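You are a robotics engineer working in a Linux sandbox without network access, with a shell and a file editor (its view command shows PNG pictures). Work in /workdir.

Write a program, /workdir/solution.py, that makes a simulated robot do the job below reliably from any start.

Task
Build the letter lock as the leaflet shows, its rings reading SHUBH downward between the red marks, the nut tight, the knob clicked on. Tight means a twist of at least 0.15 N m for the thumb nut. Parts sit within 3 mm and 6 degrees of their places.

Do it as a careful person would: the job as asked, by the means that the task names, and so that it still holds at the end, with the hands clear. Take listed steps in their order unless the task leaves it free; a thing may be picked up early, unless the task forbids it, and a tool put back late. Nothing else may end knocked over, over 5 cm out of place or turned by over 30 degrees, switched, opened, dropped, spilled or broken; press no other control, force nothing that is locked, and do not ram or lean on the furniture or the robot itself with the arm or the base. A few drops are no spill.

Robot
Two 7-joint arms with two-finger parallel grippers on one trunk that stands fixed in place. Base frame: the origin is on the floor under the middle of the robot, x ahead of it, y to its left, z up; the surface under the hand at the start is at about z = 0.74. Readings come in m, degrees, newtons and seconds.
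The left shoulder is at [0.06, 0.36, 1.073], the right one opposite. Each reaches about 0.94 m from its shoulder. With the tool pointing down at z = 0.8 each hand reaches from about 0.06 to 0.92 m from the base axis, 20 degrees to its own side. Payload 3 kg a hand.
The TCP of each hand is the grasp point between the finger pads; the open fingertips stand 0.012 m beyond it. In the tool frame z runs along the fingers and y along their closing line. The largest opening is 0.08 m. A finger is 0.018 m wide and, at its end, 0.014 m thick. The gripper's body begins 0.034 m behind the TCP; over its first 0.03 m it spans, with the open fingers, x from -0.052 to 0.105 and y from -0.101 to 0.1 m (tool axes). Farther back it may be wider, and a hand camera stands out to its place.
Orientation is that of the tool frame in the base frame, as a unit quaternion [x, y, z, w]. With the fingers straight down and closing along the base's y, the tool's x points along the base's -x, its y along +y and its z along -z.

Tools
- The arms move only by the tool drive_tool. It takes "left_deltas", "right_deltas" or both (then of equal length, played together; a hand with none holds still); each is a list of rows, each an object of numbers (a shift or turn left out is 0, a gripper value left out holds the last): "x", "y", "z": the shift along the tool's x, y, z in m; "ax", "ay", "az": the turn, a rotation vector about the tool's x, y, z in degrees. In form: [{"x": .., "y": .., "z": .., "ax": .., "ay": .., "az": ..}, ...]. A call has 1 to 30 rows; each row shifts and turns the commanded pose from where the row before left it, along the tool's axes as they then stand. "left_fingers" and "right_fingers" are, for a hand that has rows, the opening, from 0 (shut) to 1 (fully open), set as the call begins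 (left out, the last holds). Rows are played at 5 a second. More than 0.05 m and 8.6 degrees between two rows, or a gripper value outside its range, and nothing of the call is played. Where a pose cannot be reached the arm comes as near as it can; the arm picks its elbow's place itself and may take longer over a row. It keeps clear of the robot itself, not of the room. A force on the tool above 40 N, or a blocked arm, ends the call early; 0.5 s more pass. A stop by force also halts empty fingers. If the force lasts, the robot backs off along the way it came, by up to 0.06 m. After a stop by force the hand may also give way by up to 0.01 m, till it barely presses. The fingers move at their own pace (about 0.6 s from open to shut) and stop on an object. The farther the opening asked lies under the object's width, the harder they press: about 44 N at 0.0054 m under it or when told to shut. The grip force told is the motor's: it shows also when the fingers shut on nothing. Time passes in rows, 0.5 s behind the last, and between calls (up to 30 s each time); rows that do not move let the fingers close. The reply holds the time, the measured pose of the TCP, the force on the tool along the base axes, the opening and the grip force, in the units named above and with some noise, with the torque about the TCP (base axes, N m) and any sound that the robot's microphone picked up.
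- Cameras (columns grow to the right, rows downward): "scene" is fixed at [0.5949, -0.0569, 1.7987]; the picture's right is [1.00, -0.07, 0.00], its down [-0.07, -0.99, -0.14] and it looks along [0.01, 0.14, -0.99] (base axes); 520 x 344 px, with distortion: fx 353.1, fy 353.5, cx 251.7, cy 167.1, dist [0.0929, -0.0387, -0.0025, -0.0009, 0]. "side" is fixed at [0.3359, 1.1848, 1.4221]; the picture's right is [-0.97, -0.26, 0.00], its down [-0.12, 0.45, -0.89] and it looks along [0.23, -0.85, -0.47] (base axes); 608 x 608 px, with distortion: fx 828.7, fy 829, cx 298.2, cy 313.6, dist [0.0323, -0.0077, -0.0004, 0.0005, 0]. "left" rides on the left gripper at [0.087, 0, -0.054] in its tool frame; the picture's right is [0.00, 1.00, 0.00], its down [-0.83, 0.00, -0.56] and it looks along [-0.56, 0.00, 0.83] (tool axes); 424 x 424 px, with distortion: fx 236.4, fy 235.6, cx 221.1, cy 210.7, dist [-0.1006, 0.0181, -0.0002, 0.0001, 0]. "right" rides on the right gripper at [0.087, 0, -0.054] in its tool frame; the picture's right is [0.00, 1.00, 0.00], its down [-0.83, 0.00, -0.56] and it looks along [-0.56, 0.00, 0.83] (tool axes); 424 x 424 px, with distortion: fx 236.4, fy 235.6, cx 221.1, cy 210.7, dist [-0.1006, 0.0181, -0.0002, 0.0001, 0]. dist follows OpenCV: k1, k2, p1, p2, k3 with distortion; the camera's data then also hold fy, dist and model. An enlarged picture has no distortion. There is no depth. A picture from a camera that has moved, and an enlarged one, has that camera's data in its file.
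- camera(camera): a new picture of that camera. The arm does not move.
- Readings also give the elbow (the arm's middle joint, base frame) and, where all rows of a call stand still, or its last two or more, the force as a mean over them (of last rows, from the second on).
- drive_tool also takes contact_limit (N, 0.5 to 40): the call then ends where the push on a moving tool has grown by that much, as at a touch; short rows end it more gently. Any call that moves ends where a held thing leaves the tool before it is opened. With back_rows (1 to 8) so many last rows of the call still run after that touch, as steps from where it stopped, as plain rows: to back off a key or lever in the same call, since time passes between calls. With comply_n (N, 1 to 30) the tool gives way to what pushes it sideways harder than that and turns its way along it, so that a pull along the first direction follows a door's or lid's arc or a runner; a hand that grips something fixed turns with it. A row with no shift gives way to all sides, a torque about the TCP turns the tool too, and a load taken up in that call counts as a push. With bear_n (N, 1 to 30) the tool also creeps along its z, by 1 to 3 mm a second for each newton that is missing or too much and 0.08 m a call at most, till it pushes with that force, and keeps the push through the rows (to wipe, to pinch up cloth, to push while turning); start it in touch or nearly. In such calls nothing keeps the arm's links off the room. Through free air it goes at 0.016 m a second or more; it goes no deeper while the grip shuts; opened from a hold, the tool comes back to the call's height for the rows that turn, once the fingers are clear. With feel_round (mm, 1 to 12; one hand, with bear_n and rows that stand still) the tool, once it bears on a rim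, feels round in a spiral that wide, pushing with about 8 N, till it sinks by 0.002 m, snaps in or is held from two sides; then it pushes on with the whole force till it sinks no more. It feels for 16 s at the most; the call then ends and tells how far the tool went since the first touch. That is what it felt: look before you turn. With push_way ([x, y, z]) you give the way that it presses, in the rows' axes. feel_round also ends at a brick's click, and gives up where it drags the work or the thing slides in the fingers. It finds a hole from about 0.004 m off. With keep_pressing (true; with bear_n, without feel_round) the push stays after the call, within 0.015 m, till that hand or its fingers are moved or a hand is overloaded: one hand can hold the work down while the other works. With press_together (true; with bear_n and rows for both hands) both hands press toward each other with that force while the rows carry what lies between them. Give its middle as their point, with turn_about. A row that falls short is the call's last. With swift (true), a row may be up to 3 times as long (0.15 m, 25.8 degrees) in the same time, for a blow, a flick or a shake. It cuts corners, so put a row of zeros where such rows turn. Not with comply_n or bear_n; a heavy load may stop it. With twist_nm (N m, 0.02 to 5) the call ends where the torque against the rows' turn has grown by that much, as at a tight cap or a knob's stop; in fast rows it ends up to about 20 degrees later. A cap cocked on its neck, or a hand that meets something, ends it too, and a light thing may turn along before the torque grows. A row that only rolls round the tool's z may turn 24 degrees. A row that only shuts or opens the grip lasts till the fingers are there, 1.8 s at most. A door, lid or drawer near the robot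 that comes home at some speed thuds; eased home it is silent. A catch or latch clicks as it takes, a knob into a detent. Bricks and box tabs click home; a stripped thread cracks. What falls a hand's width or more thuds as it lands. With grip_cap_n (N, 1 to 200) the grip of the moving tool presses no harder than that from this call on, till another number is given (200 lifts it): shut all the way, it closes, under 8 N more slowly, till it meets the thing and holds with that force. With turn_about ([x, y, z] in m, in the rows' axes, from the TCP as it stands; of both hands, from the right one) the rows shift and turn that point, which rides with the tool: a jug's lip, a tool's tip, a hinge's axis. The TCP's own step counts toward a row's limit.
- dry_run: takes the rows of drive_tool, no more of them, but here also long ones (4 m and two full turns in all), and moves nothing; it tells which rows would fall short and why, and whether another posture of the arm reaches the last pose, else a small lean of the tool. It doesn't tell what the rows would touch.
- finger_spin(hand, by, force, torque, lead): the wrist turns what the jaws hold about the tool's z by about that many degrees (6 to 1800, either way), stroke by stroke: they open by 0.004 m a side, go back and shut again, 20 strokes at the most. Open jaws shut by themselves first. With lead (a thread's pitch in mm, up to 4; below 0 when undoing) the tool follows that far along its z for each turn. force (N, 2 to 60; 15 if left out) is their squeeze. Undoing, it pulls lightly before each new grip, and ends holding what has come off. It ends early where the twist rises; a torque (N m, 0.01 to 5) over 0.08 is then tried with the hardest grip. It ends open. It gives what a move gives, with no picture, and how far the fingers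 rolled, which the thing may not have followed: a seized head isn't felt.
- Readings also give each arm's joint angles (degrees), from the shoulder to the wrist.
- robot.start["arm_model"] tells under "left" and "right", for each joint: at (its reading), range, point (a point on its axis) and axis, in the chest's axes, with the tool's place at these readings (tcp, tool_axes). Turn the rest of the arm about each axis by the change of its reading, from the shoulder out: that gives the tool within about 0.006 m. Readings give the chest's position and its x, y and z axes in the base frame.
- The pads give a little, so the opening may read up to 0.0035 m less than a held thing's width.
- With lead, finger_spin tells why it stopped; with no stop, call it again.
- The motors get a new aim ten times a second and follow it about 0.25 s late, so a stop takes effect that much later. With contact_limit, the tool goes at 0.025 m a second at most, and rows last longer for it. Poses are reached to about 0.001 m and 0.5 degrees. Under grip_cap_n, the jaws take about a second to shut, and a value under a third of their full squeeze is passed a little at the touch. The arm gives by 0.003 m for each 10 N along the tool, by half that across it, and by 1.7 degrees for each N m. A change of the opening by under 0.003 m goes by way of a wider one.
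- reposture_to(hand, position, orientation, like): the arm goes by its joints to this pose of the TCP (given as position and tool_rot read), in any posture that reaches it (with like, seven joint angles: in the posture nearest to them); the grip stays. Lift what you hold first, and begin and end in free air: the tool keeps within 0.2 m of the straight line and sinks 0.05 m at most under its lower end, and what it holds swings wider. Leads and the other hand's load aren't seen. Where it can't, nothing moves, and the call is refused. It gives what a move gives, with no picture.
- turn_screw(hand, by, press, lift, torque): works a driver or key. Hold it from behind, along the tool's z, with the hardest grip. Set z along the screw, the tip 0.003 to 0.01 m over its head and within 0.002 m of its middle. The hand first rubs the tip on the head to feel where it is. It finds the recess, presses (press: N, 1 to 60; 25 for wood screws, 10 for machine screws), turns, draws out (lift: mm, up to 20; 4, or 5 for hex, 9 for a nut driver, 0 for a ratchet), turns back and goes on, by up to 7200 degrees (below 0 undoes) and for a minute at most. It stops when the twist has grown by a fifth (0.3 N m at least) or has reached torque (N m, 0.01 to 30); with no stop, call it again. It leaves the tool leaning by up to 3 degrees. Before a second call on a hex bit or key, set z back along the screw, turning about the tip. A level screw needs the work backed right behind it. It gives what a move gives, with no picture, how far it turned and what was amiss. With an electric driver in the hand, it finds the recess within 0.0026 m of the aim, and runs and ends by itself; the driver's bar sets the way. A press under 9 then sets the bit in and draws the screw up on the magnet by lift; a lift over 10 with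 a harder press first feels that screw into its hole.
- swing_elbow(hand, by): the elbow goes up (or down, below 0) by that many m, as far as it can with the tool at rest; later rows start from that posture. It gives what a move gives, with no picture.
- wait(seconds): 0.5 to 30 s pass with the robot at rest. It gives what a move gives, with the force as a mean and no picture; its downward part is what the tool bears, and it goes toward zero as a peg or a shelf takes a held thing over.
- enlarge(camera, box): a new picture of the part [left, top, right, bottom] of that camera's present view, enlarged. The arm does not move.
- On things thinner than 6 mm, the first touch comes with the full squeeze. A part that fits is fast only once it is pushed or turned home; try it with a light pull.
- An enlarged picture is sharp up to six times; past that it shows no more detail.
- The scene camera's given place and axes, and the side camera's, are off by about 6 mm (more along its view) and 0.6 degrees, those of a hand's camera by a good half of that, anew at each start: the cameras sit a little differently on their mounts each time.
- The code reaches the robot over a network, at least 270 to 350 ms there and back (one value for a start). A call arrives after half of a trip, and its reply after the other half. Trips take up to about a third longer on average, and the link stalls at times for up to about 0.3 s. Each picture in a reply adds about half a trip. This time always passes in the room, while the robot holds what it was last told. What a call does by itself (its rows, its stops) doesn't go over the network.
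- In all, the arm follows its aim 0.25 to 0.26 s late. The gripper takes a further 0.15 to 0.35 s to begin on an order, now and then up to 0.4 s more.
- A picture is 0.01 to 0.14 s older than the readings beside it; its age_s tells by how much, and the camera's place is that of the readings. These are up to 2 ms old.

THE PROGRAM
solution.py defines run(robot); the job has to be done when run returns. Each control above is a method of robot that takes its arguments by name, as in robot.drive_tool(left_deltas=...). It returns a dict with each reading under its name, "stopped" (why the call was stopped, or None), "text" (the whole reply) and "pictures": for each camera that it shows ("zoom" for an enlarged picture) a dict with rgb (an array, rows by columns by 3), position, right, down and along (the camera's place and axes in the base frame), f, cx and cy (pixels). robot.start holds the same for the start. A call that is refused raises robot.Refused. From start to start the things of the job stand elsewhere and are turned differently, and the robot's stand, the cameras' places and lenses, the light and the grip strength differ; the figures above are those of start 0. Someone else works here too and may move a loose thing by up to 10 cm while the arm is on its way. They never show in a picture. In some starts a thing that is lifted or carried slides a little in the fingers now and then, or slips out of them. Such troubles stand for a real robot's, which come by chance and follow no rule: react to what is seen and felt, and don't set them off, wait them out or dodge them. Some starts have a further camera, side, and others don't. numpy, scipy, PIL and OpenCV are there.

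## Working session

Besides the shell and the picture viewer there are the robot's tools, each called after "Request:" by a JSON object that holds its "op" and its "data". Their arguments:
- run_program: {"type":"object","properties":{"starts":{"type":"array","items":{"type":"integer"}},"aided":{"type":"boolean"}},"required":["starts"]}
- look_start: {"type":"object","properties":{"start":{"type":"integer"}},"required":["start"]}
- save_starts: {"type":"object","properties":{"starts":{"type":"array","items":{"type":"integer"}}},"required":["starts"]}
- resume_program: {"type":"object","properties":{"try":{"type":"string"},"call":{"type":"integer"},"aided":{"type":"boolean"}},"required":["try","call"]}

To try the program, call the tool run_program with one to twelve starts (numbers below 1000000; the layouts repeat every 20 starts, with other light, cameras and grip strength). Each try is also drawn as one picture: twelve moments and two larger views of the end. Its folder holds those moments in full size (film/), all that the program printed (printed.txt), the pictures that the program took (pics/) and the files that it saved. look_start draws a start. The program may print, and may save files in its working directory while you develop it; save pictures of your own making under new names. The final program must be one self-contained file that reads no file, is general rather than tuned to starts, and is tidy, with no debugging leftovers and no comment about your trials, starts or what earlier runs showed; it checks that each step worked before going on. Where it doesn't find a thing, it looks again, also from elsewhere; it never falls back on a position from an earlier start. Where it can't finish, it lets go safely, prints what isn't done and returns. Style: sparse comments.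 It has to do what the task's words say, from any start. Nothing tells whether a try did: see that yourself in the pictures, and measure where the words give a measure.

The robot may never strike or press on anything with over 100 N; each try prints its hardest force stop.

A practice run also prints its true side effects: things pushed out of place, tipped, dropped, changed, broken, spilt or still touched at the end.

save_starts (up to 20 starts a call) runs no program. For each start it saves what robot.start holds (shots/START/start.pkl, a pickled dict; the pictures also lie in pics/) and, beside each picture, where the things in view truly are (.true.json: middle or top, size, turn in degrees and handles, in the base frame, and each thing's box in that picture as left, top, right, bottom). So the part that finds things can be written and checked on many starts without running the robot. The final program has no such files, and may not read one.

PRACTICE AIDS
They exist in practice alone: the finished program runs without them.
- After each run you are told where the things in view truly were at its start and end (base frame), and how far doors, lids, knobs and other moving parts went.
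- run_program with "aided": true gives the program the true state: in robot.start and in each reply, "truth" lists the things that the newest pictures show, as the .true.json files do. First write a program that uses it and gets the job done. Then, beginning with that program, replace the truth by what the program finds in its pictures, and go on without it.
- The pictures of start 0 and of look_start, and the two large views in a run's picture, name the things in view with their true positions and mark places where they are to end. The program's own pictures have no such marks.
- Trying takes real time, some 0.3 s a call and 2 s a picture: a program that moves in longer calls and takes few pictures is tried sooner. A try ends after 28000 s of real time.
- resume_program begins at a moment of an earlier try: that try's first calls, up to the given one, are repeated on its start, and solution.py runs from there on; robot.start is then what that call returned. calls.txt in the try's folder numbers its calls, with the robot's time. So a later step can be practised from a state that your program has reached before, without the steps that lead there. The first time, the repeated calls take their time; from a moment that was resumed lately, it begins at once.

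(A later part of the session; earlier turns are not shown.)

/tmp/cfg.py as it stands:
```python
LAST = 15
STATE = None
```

```bash
cd /workdir && ls && wc -l src/*.py && cat mk.sh build.sh devtail.py lg.sh && ls runs | tail -30
```

```text
__pycache__
band.npy
build.sh
cal0.npy
core.py
dev.py
devtail.py
droptail.py
exp_fallen.py
fit0.py
kin.py
lg.sh
lib.py
mk.sh
montage.py
pics
prof.py
runs
shots
solution.py
src
src_v12
start0
stats.py
t_cal.py
t_col.py
t_det.py
t_dims.py
t_glyph.py
t_map.py
t_plan.py
t_read.py
t_survey.py
unwrap.py
v
  109 src/a_geometry.py
  272 src/b_vision.py
  235 src/bb_parts.py
  217 src/c_arm.py
  115 src/d_bench.py
  159 src/dd_plan.py
  434 src/e_job.py
 1541 total
#!/bin/bash
# mk.sh LAST [state.pkl] : dev build
cd /workdir; python3 - "$@" <<'P' > /tmp/cfg.py
import sys,zlib,base64
print("LAST =",sys.argv[1])
print("STATE =",repr(base64.b64encode(zlib.compress(open(sys.argv[2],'rb').read())).decode()) if len(sys.argv)>2 else None)
P
./build.sh /tmp/cfg.py devtail.py
#!/bin/bash
cd /workdir; cat src/*.py > core.py; cat core.py "$@" > solution.py; python3 -c "import solution" && wc -l solution.py
import pickle, base64, zlib, time, sys
np.set_printoptions(precision=1, suppress=True, linewidth=200)
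LOG = []
class Proxy:
    def __init__(s, robot): s.r = robot; s.n = 0; s.start = robot.start; s.Refused = robot.Refused; s.t = 0; s.last = robot.start
    def __getattr__(s, name):
        f = getattr(s.r, name)
        def call(**k):
            s.n += 1; out = f(**k); s.t = out.get('time_s', s.t); s.last = out
            if name == 'enlarge': open('sides.txt', 'a').write(k['camera'] + '\n')
            if out.get('stopped') or out.get('heard'):
                LOG.append(f"   [{s.n} {name}] {str(out.get('stopped'))[:110]} " + ('HEARD ' + str(out['heard']) if out.get('heard') else ''))
            return out
        return call
PX = None
def note(*a):
    LOG.append(f"{PX.n:4d} {PX.t:6.1f} " + ' '.join(f"{x:.2f}" if isinstance(x, (float, np.floating)) else str(x) for x in a))
    open('log.txt', 'w').write('\n'.join(LOG) + '\n')
SHOWN = []
NAMES={'steel hub':'hub','letter ring':'ring','copper spacer':'spacer','shackle bar':'bar','end plate':'plate','thumb nut':'nut','bar knob':'knob','lock spindle':'base'}
def truth_of(part, tool):
    T = [t for t in PX.last.get('truth') or [] if NAMES.get(t['name']) == part.kind]
    if not T: return ''
    t = min(T, key=lambda t: np.linalg.norm(t['centre'] - part.middle))
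    f = unit(tool[:3, 0] * [1, 1, 0]); d = (t['centre'] - part.middle) / MM
    return f"TRUE fwd {d @ f:.1f} side {d @ tool[:3, 1]:.1f} up {d[2]:.1f} tilt {t['tilt']}"
def show(pic, items):
    im = pic.rgb[..., ::-1].copy()
    for shape, frame in items:
        for p in pic.project(apply(frame, visible_edges(pic, shape, frame)[:, :3])):
            cv2.circle(im, tuple(np.round(p * 4).astype(int)), 3, (0, 255, 0), -1, cv2.LINE_AA, 2)
    cv2.imwrite(f'fit_{PX.n:04d}_{len(SHOWN):03d}.jpg', im); SHOWN.append(1)
    pickle.dump(({k: v for k, v in pic.__dict__.items() if k not in ('gx', 'gy', 'grain')}, [f for _, f in items]), open(f'fit_{PX.n:04d}.pkl', 'wb'))
def snapshot(job, index):
    b = job.bench
    P = lambda parts: [(p.kind, p.frame, p.support) for p in parts]
    st = dict(index=index, n=PX.n, bench={k: v for k, v in b.__dict__.items() if k not in ('base', 'loose', 'built')}, base=P([b.base]), loose=P(b.loose), built=P(b.built),
              arms=[dict(mounting=a.mounting, aim=a.aim, reply={k: v for k, v in a.reply.items() if k.startswith(a.side)}) for a in job.arms],
              start={k: (v if k != 'pictures' else {s: dict(v[s], rgb=np.zeros((424, 424, 0))) for s in ('left', 'right')}) for k, v in PX.start.items() if k in ('arm_model', 'pictures', 'chest position', 'chest axes')})
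    pickle.dump(st, open(f'state_{index:02d}.pkl', 'wb')); note('== step', index, job.steps[index] if index < len(job.steps) else 'end', 'call', PX.n)
def begin(robot):
    global PX
    PX = Proxy(robot)
    if not STATE: return Job(PX), None
    st = pickle.loads(zlib.decompress(base64.b64decode(STATE)))
    PX.start = dict(robot.start, **st['start'], **st['arms'][0]['reply'], **st['arms'][1]['reply']); PX.n = st['n']
    job = Job(PX); b = job.bench; b.__dict__.update(st['bench'])
    b.base = Part(*st['base'][0]); b.loose = [Part(*p) for p in st['loose']]; b.built = [Part(*p) for p in st['built']]
    for a, d in zip(job.arms, st['arms']): a.__dict__.update(d)
    return job, st['index']
def run(robot):
    job, first = begin(robot)
    try:
        if first is None: job.lookout.prepare(MAT_SURVEY); first = 0
        for index in range(first, min(LAST, len(job.steps))):
            snapshot(job, index); job.fit(job.steps[index])
        snapshot(job, index + 1); job.lookout.use(None)
    except Exception as e:
        import traceback; note(traceback.format_exc()); print(repr(e))
    print(PX.n, PX.t)
#!/bin/bash
# lg.sh run [from-step-regex] : compact log
sed 's/np.float64//g; s/stopped in row/row/; s/the force on the tool changed by as much as was asked.*/contact/' $1/log.txt | grep -v 'steer\|^  File\|^    ' | cut -c1-${W:-150}
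003_start0
004_start0
005_start0
006_start0
007_start1
007_start17
007_start19
007_start8
008_start0
008_start3
009_start0
009_start12
009_start3
009_start6
010_start12
010_start3
010_start6
011_start6
012_start10
012_start2
012_start3
012_start4
012_start5
012_start6
012_start7
012_start9
013_start10
013_start11
013_start13
013_start14
```

```bash
cd /workdir && cat src/a_geometry.py src/b_vision.py
```

```text
"""Builds the five-ring letter lock with both arms, guided by the hand cameras and by touch."""
import itertools

import cv2
import numpy as np
from scipy.optimize import least_squares
from scipy.spatial.transform import Rotation

MM = 0.001
UP = np.array([0.0, 0.0, 1.0])
TABLE_Z = 0.74
MAT_THICKNESS = 0.0185
MAT_RIM = 0.006
CLEARANCE = 0.125  # above the mat, the hands pass over everything
MAX_OPENING = 0.08
SPARE = 0.012  # how much wider than a part the fingers open


class Trouble(Exception):
    """A step did not work out."""


def turn(axis, degrees):
    return Rotation.from_euler(axis, degrees, degrees=True).as_matrix()


def pose(place=(0, 0, 0), axes=np.eye(3)):
    frame = np.eye(4)
    frame[:3, :3], frame[:3, 3] = axes, place
    return frame


def shifted(frame, by):
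    return pose(frame[:3, 3] + by, frame[:3, :3])


def apply(frame, points):
    return np.asarray(points) @ frame[:3, :3].T + frame[:3, 3]


def unit(v):
    return v / np.linalg.norm(v, axis=-1, keepdims=True)


def wrap(degrees):
    return (degrees + 180) % 360 - 180


def bearing(v):
    return np.degrees(np.arctan2(v[1], v[0]))


def angle_between(a, b):
    return np.degrees(np.arccos(np.clip(np.sum(unit(a) * unit(b), axis=-1), -1, 1)))


def gap(a, b):
    return float(np.hypot(a[0] - b[0], a[1] - b[1]))


def rotation_vector(axes):
    return Rotation.from_matrix(axes).as_rotvec(degrees=True)


def rotation(vector):
    return Rotation.from_rotvec(vector, degrees=True).as_matrix()


def tool_axes(yaw, lean):
    """Fingers down, then leaned toward the camera's side and turned about the vertical."""
    return turn("z", yaw) @ turn("y", 180 + lean)


def circle(radius, height, count, start=0.0, end=360.0):
    a = np.radians(start + (end - start) * (np.arange(count) + 0.5) / count)
    return np.c_[radius * np.cos(a), radius * np.sin(a), np.full(count, height)]


def hand_boxes(opening):
    """Lower and upper corners of the boxes that cover a hand, in the tool frame."""
    w = opening / 2 / MM
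    boxes = [[(-9, w, -6), (9, w + 14, 12)], [(-9, -w - 14, -6), (9, -w, 12)],
             [(-10, w + 8, -34), (10, w + 25, -6)], [(-10, -w - 25, -34), (10, -w - 8, -6)],
             [(-18, -102, -55), (18, 102, -34)], [(-27, -102, -117), (27, 102, -55)],
             [(-52, -17, -84), (-29, 17, -47)], [(77, -14, -83), (109, 14, -49)],
             [(27, -6, -98), (80, 6, -72)], [(-45, -90, -215), (45, 90, -110)]]
    return np.array(boxes) * MM


def fingertips(opening):
    return box_corners(hand_boxes(opening)[:2])


def box_points(boxes, step=0.006):
    return np.vstack([np.array(np.meshgrid(*(np.linspace(a, b, int((b - a) / step) + 2) for a, b in zip(*box))))
                      .reshape(3, -1).T for box in boxes])


def box_corners(boxes):
    pick = np.array([(i, j, k) for i in (0, 1) for j in (0, 1) for k in (0, 1)])
    return boxes[:, pick, [0, 1, 2]].reshape(-1, 3)


def box_distance(boxes, points):
    """Distance of each point from each box, as an array of boxes by points."""
    outside = np.maximum(boxes[:, None, 0] - points, points - boxes[:, None, 1])
    return np.linalg.norm(np.maximum(outside, 0), axis=2) + np.minimum(outside.max(axis=2), 0)


class Picture:
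    """An enlarged hand-camera picture, with the camera's pose corrected for its mounting."""

    def __init__(self, data, mounting):
        self.rgb = data["rgb"]
        self.focal, self.centre = data["f"], np.array([data["cx"], data["cy"]])
        axes = Rotation.from_matrix(np.c_[data["right"], data["down"], data["along"]]).as_matrix()
        self.nominal = pose(data["position"], axes)
        self.mount(mounting)
        smooth = cv2.GaussianBlur(np.sqrt(self.rgb.astype(np.float32)) * 16, (0, 0), 1.0)
        self.gx, self.gy = cv2.Sobel(smooth, -1, 1, 0) / 8, cv2.Sobel(smooth, -1, 0, 1) / 8
        xx, xy, yy = (self.gx ** 2).sum(2), (self.gx * self.gy).sum(2), (self.gy ** 2).sum(2)
        self.floor = max(1.5, 2.5 * float(np.sqrt(np.median(xx + yy))))
        self.grain = np.dstack([xx - yy, 2 * xy]) / (xx + yy + self.floor ** 2)[..., None]

    def mount(self, mounting):
        self.frame = self.nominal @ mounting
        self.eye = self.frame[:3, 3]

    def project(self, points):
        local = (points - self.eye) @ self.frame[:3, :3]
        return self.focal * local[..., :2] / local[..., 2:] + self.centre

    def ground(self, pixels, z):
        flat = (np.asarray(pixels) - self.centre) / self.focal
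        rays = np.concatenate([flat, np.ones_like(flat[..., :1])], axis=-1) @ self.frame[:3, :3].T
        return self.eye + rays * (z - self.eye[2]) / rays[..., 2:]

    def shows(self, pixels, margin=2):
        return np.all((pixels > margin) & (pixels < np.array(self.rgb.shape[1::-1]) - 1 - margin), axis=-1)

    @staticmethod
    def sample(image, pixels):
        return cv2.remap(image, pixels.astype(np.float32), None, cv2.INTER_LINEAR)

    def colour(self, points):
        return np.median(self.sample(self.rgb, self.project(points)[None])[0], axis=0)

    def trace(self, frame, edges):
        """Pixels and image normals of a shape's edge points."""
        points, tangents = edges[:, :3], edges[:, 3:6]
        pixels = self.project(apply(frame, points))
        along = unit(self.project(apply(frame, points + 1e-4 * tangents)) - pixels)
        return pixels, np.c_[-along[:, 1], along[:, 0]]

    def support(self, pixels, normals, slack):
        """For each point, how clearly an edge of the right direction runs within slack pixels of it (0 to 1)."""
        found, strength = self.nearest_edges(pixels, normals, 2 * slack)
        aligned = np.sum(self.sample(self.grain, found[None])[0] * doubled(normals), axis=1)
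        near = np.exp(-np.sum((found - pixels) ** 2, axis=1) / (2 * slack ** 2))
        return np.maximum(aligned, 0) * np.sqrt(strength) * near

    def match(self, pixels, normals, reach):
        """Edge support of a traced shape for each shift of up to reach pixels."""
        low = np.floor(pixels.min(axis=0)).astype(int)
        spots = np.round(pixels - low).astype(int)
        size = spots.max(axis=0) + 1
        template = np.zeros((size[1], size[0], 2), np.float32)
        np.add.at(template, (spots[:, 1], spots[:, 0]), doubled(normals))
        offset = np.float32([[1, 0, reach - low[0]], [0, 1, reach - low[1]]])
        window = cv2.warpAffine(self.grain, offset, tuple(int(v) for v in size + 2 * reach))
        return cv2.matchTemplate(cv2.GaussianBlur(window, (0, 0), 0.8), template, cv2.TM_CCORR) / len(pixels)

    def nearest_edges(self, pixels, normals, reach):
        steps = np.arange(-reach - 1, reach + 1.01, 0.25)
        line = pixels[:, None] + steps[:, None] * normals[:, None]
        slope = np.linalg.norm(self.sample(self.gx, line) * normals[:, 0, None, None]
                               + self.sample(self.gy, line) * normals[:, 1, None, None], axis=2)
        slope = cv2.GaussianBlur(slope, (9, 1), 2.0)
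        peaks = np.zeros_like(slope)
        peaks[:, 1:-1] = slope[:, 1:-1] * ((slope[:, 1:-1] >= slope[:, 2:]) & (slope[:, 1:-1] > slope[:, :-2]))
        best = (peaks * np.exp(-(steps / reach) ** 2)).argmax(axis=1)
        strength = peaks[np.arange(len(best)), best] ** 2
        return pixels + steps[best, None] * normals, strength / (strength + 4 * self.floor ** 2)


def doubled(normals):
    return np.c_[normals[:, 0] ** 2 - normals[:, 1] ** 2, 2 * normals[:, 0] * normals[:, 1]]


def arc(radius, height, sharpness, x=0.0, start=0.0, end=360.0):
    points = circle(radius, height, int((16 + 3 * radius) * (end - start) / 360), start, end)
    return np.c_[(points + [x, 0, 0]) * MM, unit(np.cross(UP, points)), np.full(len(points), sharpness)]


def line(start, end, count, sharpness=0.6):
    points = start + np.outer((np.arange(count) + 0.5) / max(count, 1), end - start)
    return np.c_[points * MM, np.tile(np.r_[unit(end - start), sharpness], (count, 1))]


class Turned:
    """A solid of revolution, from its half section in mm; corners that show as edges come with their sharpness."""

    def __init__(self, *section):
        self.section = np.array([corner[:2] for corner in section], float)
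        self.rims = [corner for corner in section if corner[2:]]
        self.radius, self.height = self.section.max(axis=0) * MM
        self.solid = np.zeros((1100, 300), np.uint8)
        cv2.fillPoly(self.solid, [np.round(self.section * 10).astype(np.int32) + [0, 20]], 1)
        self.solid = cv2.erode(self.solid, np.ones((3, 3), np.uint8))
        outline = [a + (b - a) * share for a, b in zip(self.section, self.section[1:])
                   for share in np.linspace(0, 1, int(np.linalg.norm(b - a) / 6) + 2)[1:]]
        self.cloud = np.vstack([circle(r, z, int(1 + 1.2 * r)) for r, z in outline]) * MM

    def hides(self, points, eye):
        steps = np.geomspace(0.3, 60, 50)[:, None]
        way = points[:, None] / MM + unit(eye - points)[:, None] * steps
        r = np.clip(np.hypot(way[..., 0], way[..., 1]) * 10 + 0.5, 0, 299).astype(int)
        z = np.clip(way[..., 2] * 10 + 20.5, 0, 1099).astype(int)
        return self.solid[z, r].any(axis=1)

    def edges(self, eye):
        """Rows of point, tangent and sharpness for the rims and outlines that the eye sees."""
        edges = [arc(r, z, sharpness) for r, z, sharpness in self.rims]
        distance, height = np.hypot(eye[0], eye[1]) / MM + 1e-6, eye[2] / MM
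        for start, end in zip(self.section, self.section[1:]):
            dr, dz = end - start
            if dz <= 0 or abs(dz * start[0] + dr * (height - start[1])) >= dz * distance:
                continue
            half = np.degrees(np.arccos((dz * start[0] + dr * (height - start[1])) / (dz * distance)))
            count = int(np.hypot(dr, dz) * min(1, distance / abs(height - start[1] + 1e-6)) / 1.5)
            for side in (-half, half):
                axes = turn("z", bearing(eye) + side)
                edges.append(line(axes @ [start[0], 0, start[1]], axes @ [end[0], 0, end[1]], count))
        edges = np.vstack(edges)
        return edges[~self.hides(edges[:, :3], eye)]


class Plate:
    """The keyhole-shaped plate: origin under its disc, x toward the bar's hole, optionally with the spindle."""
    radius, height, span = 0.024, 0.008, 0.046

    def __init__(self, post=None):
        self.post = post
        self.top = np.vstack([arc(23.7, 8, 1, 0, 37, 323), arc(13.7, 8, 1, 46, -90, 90), arc(4.9, 8, 1, 46)]
                             + [line(np.array([20, y, 8]), np.array([46, y, 8]), 14, 1) for y in (-13.7, 13.7)]
                             + ([] if post else [arc(4.9, 8, 1)]))
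        self.cloud = np.vstack([self.top[::2, :3], self.top[::2, :3] * [1, 1, 0]]
                               + ([post.cloud + self.height * UP] if post else []))

    def edges(self, eye):
        if not self.post:
            return self.top if eye[2] > 0 else self.top * [1, 1, 0, 1, 1, 1, 1]
        foot = self.height * UP
        return np.vstack([self.top[~self.post.hides(self.top[:, :3] - foot, eye - foot)],
                          self.post.edges(eye - foot) + np.r_[foot, 0, 0, 0, 0]])


SPINDLE = Turned((0, 0), (4, 0), (4, 87.3), (3, 89, 1), (0, 89))
TIP = Turned((0, 0), (4, 0), (4, 6.3, 1), (2.9, 8, 1), (0, 8))
SHAPES = {
    "base": Plate(SPINDLE),
    "plate": Plate(),
    "ring": Turned((11.3, 0, 1), (21.4, 0, 0.3), (22, 0.7), (22, 9.7), (21.4, 10.4, 0.3), (11.3, 10.4, 1)),
    "hub": Turned((5.1, 0, 1), (16, 0, 1), (16, 1.4, 1), (11, 1.4), (11, 9.4), (9.8, 12.4, 1), (4.3, 12.4, 1),
                  (4.3, 0.8)),
    "spacer": Turned((5.1, 0, 1), (12.6, 0, 0.4), (13, 0.4), (12.9, 7.5, 0.4), (12.4, 8), (4.35, 8, 1), (4.35, 0.75)),
    "nut": Turned((4.5, 0, 1), (15, 0, 1), (15, 11.5, 1), (8, 16.3), (0, 18), (0, 12), (4.5, 12)),
    "knob": Turned((4.5, 0, 1), (8.5, 0, 1), (8.5, 12, 1), (5.5, 15), (8.5, 19.5, 1), (5.5, 24.7), (0, 26.4), (0, 11),
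                   (4.5, 11)),
    "bar": Turned((0, 0), (2.5, 0, 1), (4, 1.8), (4, 7), (6.5, 7.3, 1), (6.5, 76.7, 1), (4, 77), (4, 94.2),
                  (2.45, 96, 1), (0, 96)),
}


def lit_edges(shape, frame, eye):
    """The edges that show from the eye, without those seen end-on or in the shadow at the very bottom."""
    eye, up = apply(np.linalg.inv(frame), eye), frame[2, :3]
    edges = shape.edges(eye)
    end_on = np.abs(np.sum(unit(edges[:, :3] - eye) * edges[:, 3:6], axis=1)) > 0.96
    return edges[(edges[:, :3] @ up > (shape.cloud @ up).min() + 0.001) & ~end_on]


def visible_edges(picture, shape, frame, hidden=None):
    edges = lit_edges(shape, frame, picture.eye)
    points = apply(frame, edges[:, :3])
    return edges[picture.shows(picture.project(points)) & ~(hidden(points) if hidden else np.False_)]


def nudged(frame, change):
    """The frame shifted (mm) and turned about its origin (degrees), along the base axes."""
    return pose(frame[:3, 3] + change[:3] * MM, rotation(change[3:]) @ frame[:3, :3])


class EdgeMatch:
    """A shape's edge points, each paired with the nearest edge in a picture."""

    def __init__(self, picture, edges, pixels, normals, window):
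        self.picture, self.points, self.normals = picture, edges[:, :3], normals
        self.found, strength = picture.nearest_edges(pixels, normals, window)
        self.weights = strength * edges[:, 6]

    def misfit(self, frame):
        return ((self.picture.project(apply(frame, self.points)) - self.found) * self.normals).sum(1) * self.weights


def fit_shape(pictures, shape, guess, freedom, reach=0.0, hidden=None):
    """Fits a shape to the edges in the pictures and returns its frame and edge support.

    Each row of freedom is one way in which the frame may change, as large as is plausible;
    reach is how far off sideways the guess may be.
    """
    freedom = np.array(freedom, float)
    change = np.zeros(len(freedom))
    for step, window in enumerate((5, 4, 3, 2, 2)):
        frame, seen = nudged(guess, change @ freedom), []
        for picture in pictures:
            edges = visible_edges(picture, shape, frame, hidden)
            if len(edges) < 12:
                return guess, 0.0
            pixels, normals = picture.trace(frame, edges)
            if reach and step == 0:
                pixels = pixels + best_shift(picture, pixels, normals, frame, reach)
            seen.append(EdgeMatch(picture, edges, pixels, normals, window))

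        def misfit(trial):
            moved = nudged(guess, trial @ freedom)
            return np.concatenate([match.misfit(moved) for match in seen] + [trial])

        change = least_squares(misfit, change, loss="soft_l1", f_scale=0.7, max_nfev=12).x
    frame = nudged(guess, change @ freedom)
    return frame, np.mean([edge_support(picture, shape, frame, hidden) for picture in pictures])


def best_shift(picture, pixels, normals, frame, reach):
    reach = int(reach * picture.focal / np.linalg.norm(frame[:3, 3] - picture.eye)) + 1
    scores = picture.match(pixels, normals, reach)
    return np.array(np.unravel_index(scores.argmax(), scores.shape))[::-1] - reach


def edge_scores(picture, shape, frame, hidden=None):
    edges = visible_edges(picture, shape, frame, hidden)
    if len(edges) < 12:
        return np.zeros(12)
    slack = max(0.6, 0.25 * MM * picture.focal / np.linalg.norm(frame[:3, 3] - picture.eye))
    return picture.support(*picture.trace(frame, edges), slack)


def edge_support(picture, shape, frame, hidden=None):
    return float(edge_scores(picture, shape, frame, hidden).mean())


def fit_mounting(pictures, shape, guess, mounting):
    """Finds how a camera sits on its hand from several views of one part lying still."""
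    known = np.r_[mounting[:3, 3] / MM, rotation_vector(mounting[:3, :3]), 0, 0, 0]
    spread = np.array([4, 4, 8, 0.4, 0.4, 0.4, 30, 30, 10])

    def arrange(trial):
        for picture in pictures:
            picture.mount(nudged(np.eye(4), trial[:6]))
        return shifted(guess, trial[6:] * MM)

    for step, window in enumerate((5, 4, 3, 2, 2)):
        frame, seen = arrange(known), []
        for picture in pictures:
            edges = visible_edges(picture, shape, frame)
            if len(edges) < 12:
                return mounting, guess, 0.0
            pixels, normals = picture.trace(frame, edges)
            if step < 3:
                pixels = pixels + best_shift(picture, pixels, normals, frame, (0.018, 0.004, 0.002)[step])
            seen.append(EdgeMatch(picture, edges, pixels, normals, window))

        def misfit(trial):
            moved = arrange(trial)
            return np.concatenate([match.misfit(moved) for match in seen] + [3 * trial / spread])

        known = least_squares(misfit, known, loss="soft_l1", f_scale=2.0, x_scale=spread, max_nfev=25).x
    frame = arrange(known)
    return nudged(np.eye(4), known[:6]), frame, min(edge_support(picture, shape, frame) for picture in pictures)
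```

```bash
cd /workdir && cat src/bb_parts.py src/c_arm.py
```

```text
SLIDE = [(4, 0, 0, 0, 0, 0), (0, 4, 0, 0, 0, 0)]
RISE = [(0, 0, 1, 0, 0, 0)]
SPIN = [(0, 0, 0, 0, 0, 3)]
LOOSE = SLIDE + [(0, 0, 4, 0, 0, 0), (0, 0, 0, 6, 0, 0), (0, 0, 0, 0, 6, 0)] + SPIN
DISC = Turned((0, 0), (23.7, 0), (23.7, 8, 1), (0, 8))
# Metal of each part, with the radius and height (mm) of a circle on which it shows.
FACES = {"plate": ("brass", 18, 8), "ring": ("brass", 16, 10), "hub": ("steel", 7, 12), "bar": ("steel", 1.5, 96),
         "spacer": ("copper", 9, 8), "nut": ("brass", 10, 15), "knob": ("brass", 4, 24)}
# The edge support that a part has in plain view.
PLAIN_SUPPORT = {"base": 0.5, "plate": 0.72, "ring": 0.72, "hub": 0.85, "bar": 0.55, "spacer": 0.82, "nut": 0.55,
                 "knob": 0.72}
STANDS = {"base": 0.006, "plate": 0.0085, "bar": 0.0048}
# The letters round a ring, anticlockwise from above, as strokes in mm.
LETTERS = {
    "U": [(-2.5, 8), (-2.5, 3.5), (-1.8, 2.1), (0, 1.7), (1.8, 2.1), (2.5, 3.5), (2.5, 8)],
    "D": [(-2.5, 1.7), (-2.5, 7.9), (0.3, 7.9), (2.2, 6.9), (2.9, 4.8), (2.2, 2.7), (0.3, 1.7), (-2.5, 1.7)],
    "B": [(-2.5, 4.9), (1.2, 4.9), (2.4, 5.7), (2.4, 7.1), (1.2, 7.9), (-2.5, 7.9), (-2.5, 1.7), (1.4, 1.7),
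          (2.8, 2.5), (2.8, 4), (1.2, 4.9)],
    "L": [(-1.9, 8), (-1.9, 1.7), (2.5, 1.7)],
    "S": [(2.3, 6.9), (1.5, 7.8), (0, 8), (-1.7, 7.7), (-2.3, 6.6), (-1.6, 5.4), (1.7, 4.3), (2.5, 3.1), (1.8, 1.9),
          (0, 1.6), (-1.8, 1.9), (-2.5, 3)],
    "A": [(-2.8, 1.5), (0, 8), (2.8, 1.5), (2, 3.5), (-2, 3.5)],
    "H": [(-2.5, 8), (-2.5, 1.6), (-2.5, 4.9), (2.5, 4.9), (2.5, 8), (2.5, 1.6)],
    "K": [(-2.6, 8), (-2.6, 1.6), (-2.6, 4), (2.4, 8), (-0.7, 5.3), (2.7, 1.6)],
}


class Part:
    def __init__(self, kind, frame, support=0.0):
        self.kind, self.frame, self.support, self.shape = kind, frame, support, SHAPES[kind]
        self.whole, self.doubted = 1.0, False
        self.spin = SPIN if isinstance(self.shape, Plate) else []
        self.size = 0.043 if self.spin else max(self.shape.radius, self.shape.height / 2)

    @property
    def middle(self):
        return apply(self.frame, [0.018 if self.spin else 0, 0, self.shape.height / 2])

    @property
    def cloud(self):
        return apply(self.frame, self.shape.cloud)

    @property
    def bottom(self):
        return self.cloud[:, 2].min()

    @property
    def tilt(self):
        return angle_between(self.frame[:3, 2], UP)

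    @property
    def clarity(self):
        return self.support / PLAIN_SUPPORT[self.kind]

    def overlaps(self, other):
        return (np.linalg.norm(self.cloud[:, :2] - other.middle[:2], axis=1).min() < 0.6 * other.shape.radius
                or gap(self.middle, other.middle) < 0.7 * (self.shape.radius + other.shape.radius))

    def turned_over(self):
        return Part(self.kind, self.frame @ pose(self.shape.height * UP, turn("x", 180)), self.support)

    def fitted(self, pictures, freedom, reach=0.0, hidden=None):
        return Part(self.kind, *fit_shape(pictures, self.shape, self.frame, freedom, reach, hidden))

    def spun_to_fit(self, picture):
        frames = [self.frame @ pose(axes=turn("z", angle)) for angle in range(0, 360, 4)] if self.spin else [self.frame]
        return Part(self.kind, max(frames, key=lambda frame: edge_support(picture, self.shape, frame)))

    def evidence(self, pictures):
        """How much of the pictures this pose explains, less the edges that it predicts in vain."""
        return sum(np.sum(edge_scores(picture, self.shape, self.frame) - 0.25) for picture in pictures)


def purpleness(rgb):
    """About 0.5 for brass, 1 for steel, copper and wood and 1.6 for the mat, in warm and in cold light."""
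    r, g, b = np.moveaxis(np.asarray(rgb, float) + 1, -1, 0)
    return r * b / g ** 2


def is_mat(rgb):
    return (purpleness(rgb) > 1.28) & (rgb[..., 2] > 0.72 * rgb[..., 1]) & (rgb[..., 0] > 1.25 * rgb[..., 1])


def is_metal(rgb, metal):
    purple, pale = purpleness(rgb), (rgb[..., 2] + 1.0) / (rgb[..., 0] + 1.0)
    glare = (rgb[..., 0] > 200) & (rgb[..., 1] > 175)
    return glare | {"brass": purple < 0.8, "steel": (0.8 < purple) & (purple < 1.25) & (pale > 0.6),
                    "copper": (0.75 < purple) & (purple < 1.5) & (pale < 0.55)}[metal]


def shows_face(picture, part):
    metal, radius, height = FACES[part.kind]
    return is_metal(picture.colour(apply(part.frame, circle(radius, height, 24) * MM)), metal)


def shows_body(picture, part):
    rgb = picture.sample(picture.rgb, picture.project(part.cloud)[None])[0]
    paper = is_metal(rgb, "steel") & (part.kind == "ring")
    return np.mean(is_metal(rgb, FACES[part.kind][0]) | paper) > 0.3


def likely_spots(picture, kind, z, axes=np.eye(3)):
    """Parts of this kind, resting at height z, where their edges stand out in the picture; best first."""
    shape, blocks = DISC if kind == "plate" else SHAPES[kind], 6 if kind == "bar" and axes[2, 2] > 0.9 else 4
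    size = picture.rgb.shape[0] / blocks
    reach, middle, found = int(size / 2) + 3, axes @ (shape.height / 2 * UP), []
    z = z + middle[2] - (shape.cloud @ axes[2]).min()
    for block in np.ndindex(blocks, blocks):
        pixel = (np.array(block) + 0.5) * size
        frame = pose(picture.ground(pixel, z) - middle, axes)
        scores = picture.match(*picture.trace(frame, lit_edges(shape, frame, picture.eye)), reach)
        peaks = (scores > 0.25) & (scores == cv2.dilate(scores, np.ones((15, 15), np.uint8)))
        found += [(scores[y, x], pixel + [x - reach, y - reach]) for y, x in np.argwhere(peaks)]
    return [Part(kind, pose(picture.ground(pixel, z) - middle, axes), score)
            for score, pixel in sorted(found, key=lambda spot: -spot[0])[:80]]


def find_upright(picture, kinds, levels, allowed):
    """The parts of these kinds that stand in the picture at one of the levels, in allowed places."""
    found = []
    for kind in kinds:
        height, fitted = FACES[kind][2] * MM, []
        for level in (levels[0] + STANDS.get(kind, 0), levels[1]):
            tried = []
            for part in likely_spots(picture, kind, level):
                if (len(tried) >= 12 or any(gap(part.middle, other.middle) < 0.008 for other in tried)
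                        or not allowed(part) or any(other.overlaps(part) for other in found)
                        or not (kind == "bar" or shows_face(picture, part))):
                    continue
                tried.append(part)
                part = part.spun_to_fit(picture).fitted([picture], SLIDE + RISE + part.spin, 0.003)
                face = picture.ground(picture.project(part.frame[:3, 3] + height * UP), level + height)
                if part.support > 0.42 and shows_face(picture, part):
                    fitted.append(Part(kind, pose([*face[:2], level], part.frame[:3, :3]), part.support))
        found += distinct(fitted)
    for part in found:
        part.whole = picture.shows(picture.project(part.cloud)).mean()
    return [part for part in found if part.whole > 0.6]


def distinct(parts):
    kept = []
    for part in sorted(parts, key=lambda part: -part.support * part.whole * part.size ** 0.25):
        if not any(other.overlaps(part) for other in kept):
            kept.append(part)
    return kept


def attitudes(kind):
    """The ways in which a part may come to rest, as far as they look different from above."""
    tilts = {"bar": (0, 65, 90, 115), "plate": (0, 20), "ring": (0, 22, 45, 68, 90), "spacer": (0, 25, 55, 90)}
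    size = max(SHAPES[kind].radius, SHAPES[kind].height / 2)
    return [turn("z", heading) @ turn("y", tilt) for tilt in tilts.get(kind, (0, 25, 55, 90, 120, 155, 180))
            for heading in np.linspace(0, 360, 1 + int(1000 * size * np.sin(np.radians(tilt))), endpoint=False)]


def find_fallen(picture, kind, levels, allowed):
    """For each place where a part of this kind may lie in any attitude, the poses that it may have, best first."""
    spots = [part for level in levels for axes in attitudes(kind)
             for part in likely_spots(picture, kind, level, axes)[:12]]
    places = []
    for part in sorted(spots, key=lambda part: -part.support):
        place = next((place for place in places if gap(place[0].middle, part.middle) < 0.011), [])
        alike = any(angle_between(part.frame[:3, 2], other.frame[:3, 2]) < 20 for other in place)
        if len(place) < 8 and not alike and (place or len(places) < 10) and allowed(part) and shows_body(picture, part):
            places += [] if place else [place]
            place.append(part)
    return [sorted((part.spun_to_fit(picture).fitted([picture], LOOSE, 0.002) for part in place),
                   key=lambda part: -part.support) for place in places]


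def settle(above, aslant, guesses):
    """The pose that agrees best with a picture from above and some from aslant."""
    fitted = []
    for part in guesses + [guess.turned_over() for guess in guesses if guess.kind in ("bar", "nut", "knob")]:
        sight = (above.eye - part.middle) / (above.eye - part.middle)[2]
        part = max((Part(part.kind, shifted(part.frame, height * sight)) for height in np.arange(-0.03, 0.04, 0.002)),
                   key=lambda part: part.evidence(aslant))
        fitted.append(part.fitted([above, *aslant], LOOSE, 0.003).fitted([above, *aslant], LOOSE))
    part = max(fitted, key=lambda part: part.evidence([above, *aslant]))
    if not part.spin:
        part.frame[:3, :3] = turn("z", bearing(part.frame[:3, 2])) @ turn("y", part.tilt)
    return part


def letter_band():
    """The letters as they lie round a ring: two columns a degree from the middle of the first, six rows a mm."""
    band = np.zeros((240, 2880), np.uint8)
    for slot, strokes in enumerate(LETTERS.values()):
        corners = np.array(strokes) * [8 * np.degrees(1 / 22), -24] + [180 + 360 * slot, 240]
        cv2.polylines(band, [np.round(corners).astype(np.int32)], False, 255, 31)
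    band = cv2.resize(band, (720, 60), interpolation=cv2.INTER_AREA).astype(np.float32)
    return np.roll(cv2.GaussianBlur(band, (0, 0), 1.2), -45, axis=1)


def read_ring(picture, frame):
    """The angle round the ring's z from its x to its first letter, or None if the letters do not read that way up."""
    facing = bearing(apply(np.linalg.inv(frame), picture.eye))
    angles = np.radians(facing + np.arange(-140, 141) / 2)
    band = np.tile(letter_band()[8:54], 2)[:, :720 + len(angles) - 1]
    scores = []
    for lift in (-0.35, -0.05, 0.25, 0.55, 0.85):
        points = np.stack([np.c_[22.25 * np.cos(angles), 22.25 * np.sin(angles), np.full(len(angles), height + lift)]
                           for height in (59.5 - np.arange(8, 54)) / 6])
        seen = picture.sample(picture.rgb, picture.project(apply(frame, points * MM))).mean(axis=2) + 1
        paper = cv2.blur(cv2.dilate(seen, np.ones((1, 41), np.uint8)), (41, 9))
        scores.append(cv2.matchTemplate(band, (1 - seen / paper).astype(np.float32), cv2.TM_CCOEFF_NORMED)[0])
    scores = np.max(scores, axis=0)
    best = scores.argmax()
    note("read", scores[best], scores[best] - np.roll(scores, -best)[30:-30].max())  #D
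    if scores[best] > 0.72 and scores[best] > np.roll(scores, -best)[30:-30].max() + 0.07:
        return facing - (best + 140) / 2
    return None


def orientation(picture, part, letter):
    """How a part that lies flat is turned within its outline: over or not, and a ring with its x to the letter."""
    over = pose(part.shape.height * UP, turn("x", 180))
    if part.kind == "ring":
        for change in (np.eye(4), over):
            first = read_ring(picture, part.frame @ change)
            if first is not None:
                return change @ pose(axes=turn("z", first + 45 * list(LETTERS).index(letter)))
        return None
    if part.kind == "plate":
        mark, blank = (picture.colour(apply(part.frame, (circle(0.6, 8, 8) + [0, y, 0]) * MM)) + 1 for y in (-19, 19))
        note("mark", mark[0] / mark[1], blank[0] / blank[1])  #D
        return np.eye(4) if mark[0] / mark[1] > 1.15 * blank[0] / blank[1] else over
    if part.kind == "spacer":
        upright, reverse = (way.fitted([picture], SLIDE + RISE).evidence([picture]) for way in (part, part.turned_over()))
        note("side", upright, reverse)  #D
        return np.eye(4) if upright > reverse else over
    return np.eye(4)


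class Chain:
    """One arm's kinematics, for many poses at once."""

    def __init__(self, start, side):
        model = start["arm_model"][side]
        chest = pose(start["chest position"], np.array(start["chest axes"]).T)
        self.zero = np.array(model["at"])
        self.low, self.high = np.array(model["range"]).T
        self.points = apply(chest, np.array(model["point"]))
        self.axes = unit(np.array(model["axis"]) @ chest[:3, :3].T)
        self.tool = chest @ pose(model["tcp"], Rotation.from_matrix(np.array(model["tool_axes"]).T).as_matrix())

    def forward(self, joints):
        frames, points, axes = np.tile(np.eye(4), (len(joints), 1, 1)), [], []
        for point, axis, angles in zip(self.points, self.axes, (joints - self.zero).T):
            points.append(frames[:, :3, :3] @ point + frames[:, :3, 3])
            axes.append(frames[:, :3, :3] @ axis)
            link = np.tile(np.eye(4), (len(joints), 1, 1))
            link[:, :3, :3] = rotation(np.outer(angles, axis))
            link[:, :3, 3] = point - link[:, :3, :3] @ point
            frames = frames @ link
        return frames @ self.tool, np.stack(points, axis=1), np.stack(axes, axis=1)

    def inverse(self, goals):
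        """Elbow-up joint angles for the goals, and their strain: under 1 is well within reach."""
        goals = np.array(goals)
        joints = np.tile([0.0, 30, 0, 100, 0, 50, 0], (len(goals), 1))
        frames, points, axes = self.forward(joints)
        swing = bearing((goals[:, :3, 3] - self.points[0]).T) - bearing((frames[:, :3, 3] - self.points[0]).T)
        roll = bearing(goals[:, :3, 1].T) - bearing(frames[:, :3, 1].T) - swing
        middle = (self.low[6] + self.high[6]) / 2
        joints[:, 0] = wrap(swing * np.sign(axes[:, 0, 2]))
        joints[:, 6] = wrap(roll * np.sign(axes[:, 6, 2]) - middle) + middle
        low = np.maximum(self.low, [-180, -180, 0, 30, -180, 0, -360])
        high = np.minimum(self.high, [180, 180, 0, 180, 180, 180, 360])
        for _ in range(25):
            frames, points, axes = self.forward(joints)
            twist = np.radians(rotation_vector(goals[:, :3, :3] @ frames[:, :3, :3].transpose(0, 2, 1)))
            error = np.c_[goals[:, :3, 3] - frames[:, :3, 3], 0.3 * twist]
            jacobian = np.concatenate([np.cross(axes, frames[:, None, :3, 3] - points), 0.3 * axes], axis=2)
            jacobian[:, 2] = 0
            normal = jacobian @ jacobian.transpose(0, 2, 1) + 1e-4 * np.eye(7)
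            step = np.degrees(np.linalg.solve(normal, jacobian @ error[..., None]))[..., 0]
            joints = np.clip(joints + step / np.maximum(1, np.abs(step).max(axis=1, keepdims=True) / 20), low, high)
        to_limit = np.minimum(joints - self.low, self.high - joints).min(axis=1)
        strain = np.max([(80 - joints[:, 3]) / 35, (40 - joints[:, 5]) / 22, (25 - to_limit) / 18,
                         3 * np.linalg.norm(error, axis=1) / MM], axis=0)
        return joints, np.maximum(strain, 0)


class Arm:
    CAMERA = pose([0.087, 0, -0.054], turn("y", -34.3) @ turn("z", 90))
    CORNERS = box_corners(hand_boxes(MAX_OPENING))

    def __init__(self, robot, side):
        self.robot, self.side = robot, side
        self.chain = Chain(robot.start, side)
        self.lens = robot.start["pictures"][side]
        self.mounting = np.eye(4)
        self.reply = robot.start
        self.aim = self.pose
        self.home = pose([0.42, 0.46 if side == "left" else -0.46, 1.05], tool_axes(0, 0))
        self.held, self.grip, self.trim = None, None, np.zeros(3)

    def call(self, tool, **arguments):
        try:
            self.reply = getattr(self.robot, tool)(**arguments)
        except self.robot.Refused as refusal:
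            self.reply = self.robot.wait(seconds=0.5)
            self.aim = self.pose
            raise Trouble(f"{tool} was refused: {refusal}") from refusal
        return self.reply["stopped"]

    def reading(self, name):
        return np.array(self.reply[f"{self.side}_{name}"])

    @property
    def pose(self):
        return pose(self.reading("position"), Rotation.from_quat(self.reading("tool_rot")).as_matrix())

    @property
    def opening(self):
        return float(self.reading("opening"))

    @property
    def lost(self):
        """Whether what the hand held is gone."""
        return bool(self.held) and (self.opening < 0.006 or "left the tool" in (self.reply.get("stopped") or ""))

    @property
    def camera(self):
        return self.CAMERA @ self.mounting

    def follow(self, frames, opening=None, rest=0, step=0.04, swing=7.5, **options):
        """Drives the tool through the frames and returns why it was stopped, if it was."""
        path = [self.aim]
        for frame in frames:
            start = path[-1]
            shift, twist = frame[:3, 3] - start[:3, 3], rotation_vector(frame[:3, :3] @ start[:3, :3].T)
            count = int(max(np.linalg.norm(shift) / step, np.linalg.norm(twist) / swing)) + 1
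            path += [pose(start[:3, 3] + shift * share, rotation(twist * share) @ start[:3, :3])
                     for share in np.arange(1, count + 1) / count]
        path += path[-1:] * rest
        rows = []
        for start, end in zip(path, path[1:]):
            change = np.linalg.inv(start) @ end
            values = np.r_[change[:3, 3], rotation_vector(change[:3, :3])]
            rows.append(dict(zip(("x", "y", "z", "ax", "ay", "az"), values.round(6).tolist())))
        if opening is not None:
            options[f"{self.side}_fingers"] = float(np.clip(opening / MAX_OPENING, 0, 1))
        for first in range(0, len(rows), 30):
            if self.call("drive_tool", **{f"{self.side}_deltas": rows[first:first + 30]}, **options):
                self.aim = self.nearest_on(path[first:first + 31])
                break
        else:
            self.aim = path[-1]
        if self.off(self.aim) > 0.004:
            self.aim = self.pose
        return self.reply["stopped"]

    def off(self, frame):
        """How far the tool is from a frame, a degree counting as 4 mm."""
        miss = np.linalg.inv(frame) @ self.pose
        return max(np.linalg.norm(miss[:3, 3]), 4 * MM * np.linalg.norm(rotation_vector(miss[:3, :3])))

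    def nearest_on(self, path):
        """Where a stop has left the commanded pose: on the path, as far along as the tool got."""
        if np.allclose(path[0][:3, :3], path[-1][:3, :3], atol=1e-4):
            places = np.vstack([np.linspace(a[:3, 3], b[:3, 3], 50) for a, b in zip(path, path[1:])])
            return pose(places[np.linalg.norm(places - self.pose[:3, 3], axis=1).argmin()], path[0][:3, :3])
        return self.pose

    def move(self, frames, **options):
        stopped = self.follow(frames, **options)
        if stopped:
            raise Trouble(f"the {self.side} arm was stopped: {stopped}")

    def steer(self, tool, heights, step, limit, way=UP):
        """Goes from height to height over the tool frame, making up each time for the joints' error."""
        for height in heights:
            stopped = self.follow([shifted(tool, height * way + self.trim)], step=step, contact_limit=limit)
            if stopped and self.lost:
                raise Trouble(f"the {self.held.kind} slipped out of the fingers")
            if stopped:
                return False
            self.trim = np.clip(self.trim + 0.7 * ((tool - self.pose)[:3, 3] + height * way), -0.003, 0.003)
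            note("  steer", height / MM, (self.pose - tool)[:3, 3] / MM, self.reading("ft_force"), self.trim / MM, self.reading("joint angles").round())  #D
        return True

    def set_fingers(self, opening):
        self.move([], opening=opening, rest=6)

    def let_go(self):
        self.held = None
        if self.reading("gripper_force") > 5:
            self.set_fingers(self.opening + SPARE + 0.001)

    def swing(self, goal):
        """Goes by the joints through free air."""
        joints = self.chain.inverse([goal])[0][0]
        stopped = self.call("reposture_to", hand=self.side, position=goal[:3, 3].tolist(), like=joints.tolist(),
                            orientation=Rotation.from_matrix(goal[:3, :3]).as_quat().tolist())
        note("swing", self.side, joints.round(), self.reading("joint angles").round(), self.off(goal) / MM)  #D
        self.aim, self.trim = goal if self.off(goal) < 0.004 else self.pose, np.zeros(3)
        if stopped or self.off(goal) > 0.01:
            raise Trouble(f"the {self.side} arm did not swing to its place")

    def raised(self, frame, floor):
        """The frame lifted till the hand and its load are above the floor."""
        lowest = apply(frame, np.vstack([self.CORNERS] + ([self.held.cloud] if self.held else [])))[:, 2].min()
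        return shifted(frame, max(0.0, floor - lowest) * UP)

    def travel(self, goal, floor, opening=None):
        """Goes up, and along an easy way for the joints to the goal or the point over it that clears the floor."""
        start, goal, self.trim = self.raised(self.aim, floor), self.raised(goal, floor), np.zeros(3)
        if start[2, 3] > self.aim[2, 3] + 0.003:
            self.move([start], step=0.025)
        joints = self.chain.inverse([start, goal])[0]
        shares = np.linspace(0, 1, int(np.abs(joints[1] - joints[0]).max() / 5) + 2)
        model = self.chain.forward(joints[0] + np.outer(shares, joints[1] - joints[0]))[0]
        ends = np.array([np.r_[(want[:3, 3] - got[:3, 3]) / MM, rotation_vector(want[:3, :3] @ got[:3, :3].T)]
                         for want, got in ((start, model[0]), (goal, model[-1]))])
        path = [self.raised(nudged(frame, [1 - share, share] @ ends), floor) for frame, share in zip(model, shares)]
        self.move(path[1:], opening=opening, rest=1)
        if np.linalg.norm(self.aim - goal) > 1e-6:
            self.move([goal], rest=1)
        if np.linalg.norm(self.pose[:3, 3] - goal[:3, 3]) > 0.006:
            raise Trouble(f"the {self.side} arm did not get to its place")

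    def look(self, place, half):
        """An enlarged picture of what lies within half of the place."""
        local = apply(np.linalg.inv(self.pose @ self.camera), place)
        flat = local[:2] / local[2] + max(half / local[2], 0.14) * np.array([[-1, -1], [1, 1], [-1, 1], [1, -1]])
        square = np.sum(flat ** 2, axis=1, keepdims=True)
        k1, k2 = self.lens["dist"][:2]
        pixels = self.lens["f"] * flat * (1 + k1 * square + k2 * square ** 2) + [self.lens["cx"], self.lens["cy"]]
        box = np.clip([pixels.min(axis=0), pixels.max(axis=0)], 0, np.array(self.lens["rgb"].shape[1::-1]) - 1)
        if np.min(box[1] - box[0]) < 20:
            raise Trouble("the place is out of the camera's view")
        data = self.robot.enlarge(camera=self.side, box=[int(v) for v in box.ravel()])["pictures"]["zoom"]
        return Picture(data, self.mounting)

    def viewpoint(self, place, distance, yaw, lean, rise=0.0):
        """The tool frame that shows the place rise degrees above the middle of the camera's view."""
        camera = pose(axes=tool_axes(yaw, lean)) @ self.camera
        sight = camera[:3, :3] @ turn("x", rise) @ UP
        return pose(place - distance * sight - camera[:3, 3], tool_axes(yaw, lean)), sight

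    def best_viewpoint(self, place, distance, wanted=-UP, rise=0.0, yaws=range(-120, 121, 15)):
        views = [self.viewpoint(place, distance, yaw, lean, rise) for yaw in yaws for lean in range(-20, 41, 10)]
        frames, sights = (np.array(column) for column in zip(*views))
        strain = self.chain.inverse(frames)[1]
        cost = (angle_between(sights, wanted) + 0.05 * angle_between(frames[:, :3, 1], self.aim[:3, 1])
                + 10 * np.minimum(strain, 50) + 500 * (strain > 1))
        return frames[cost.argmin()]
```

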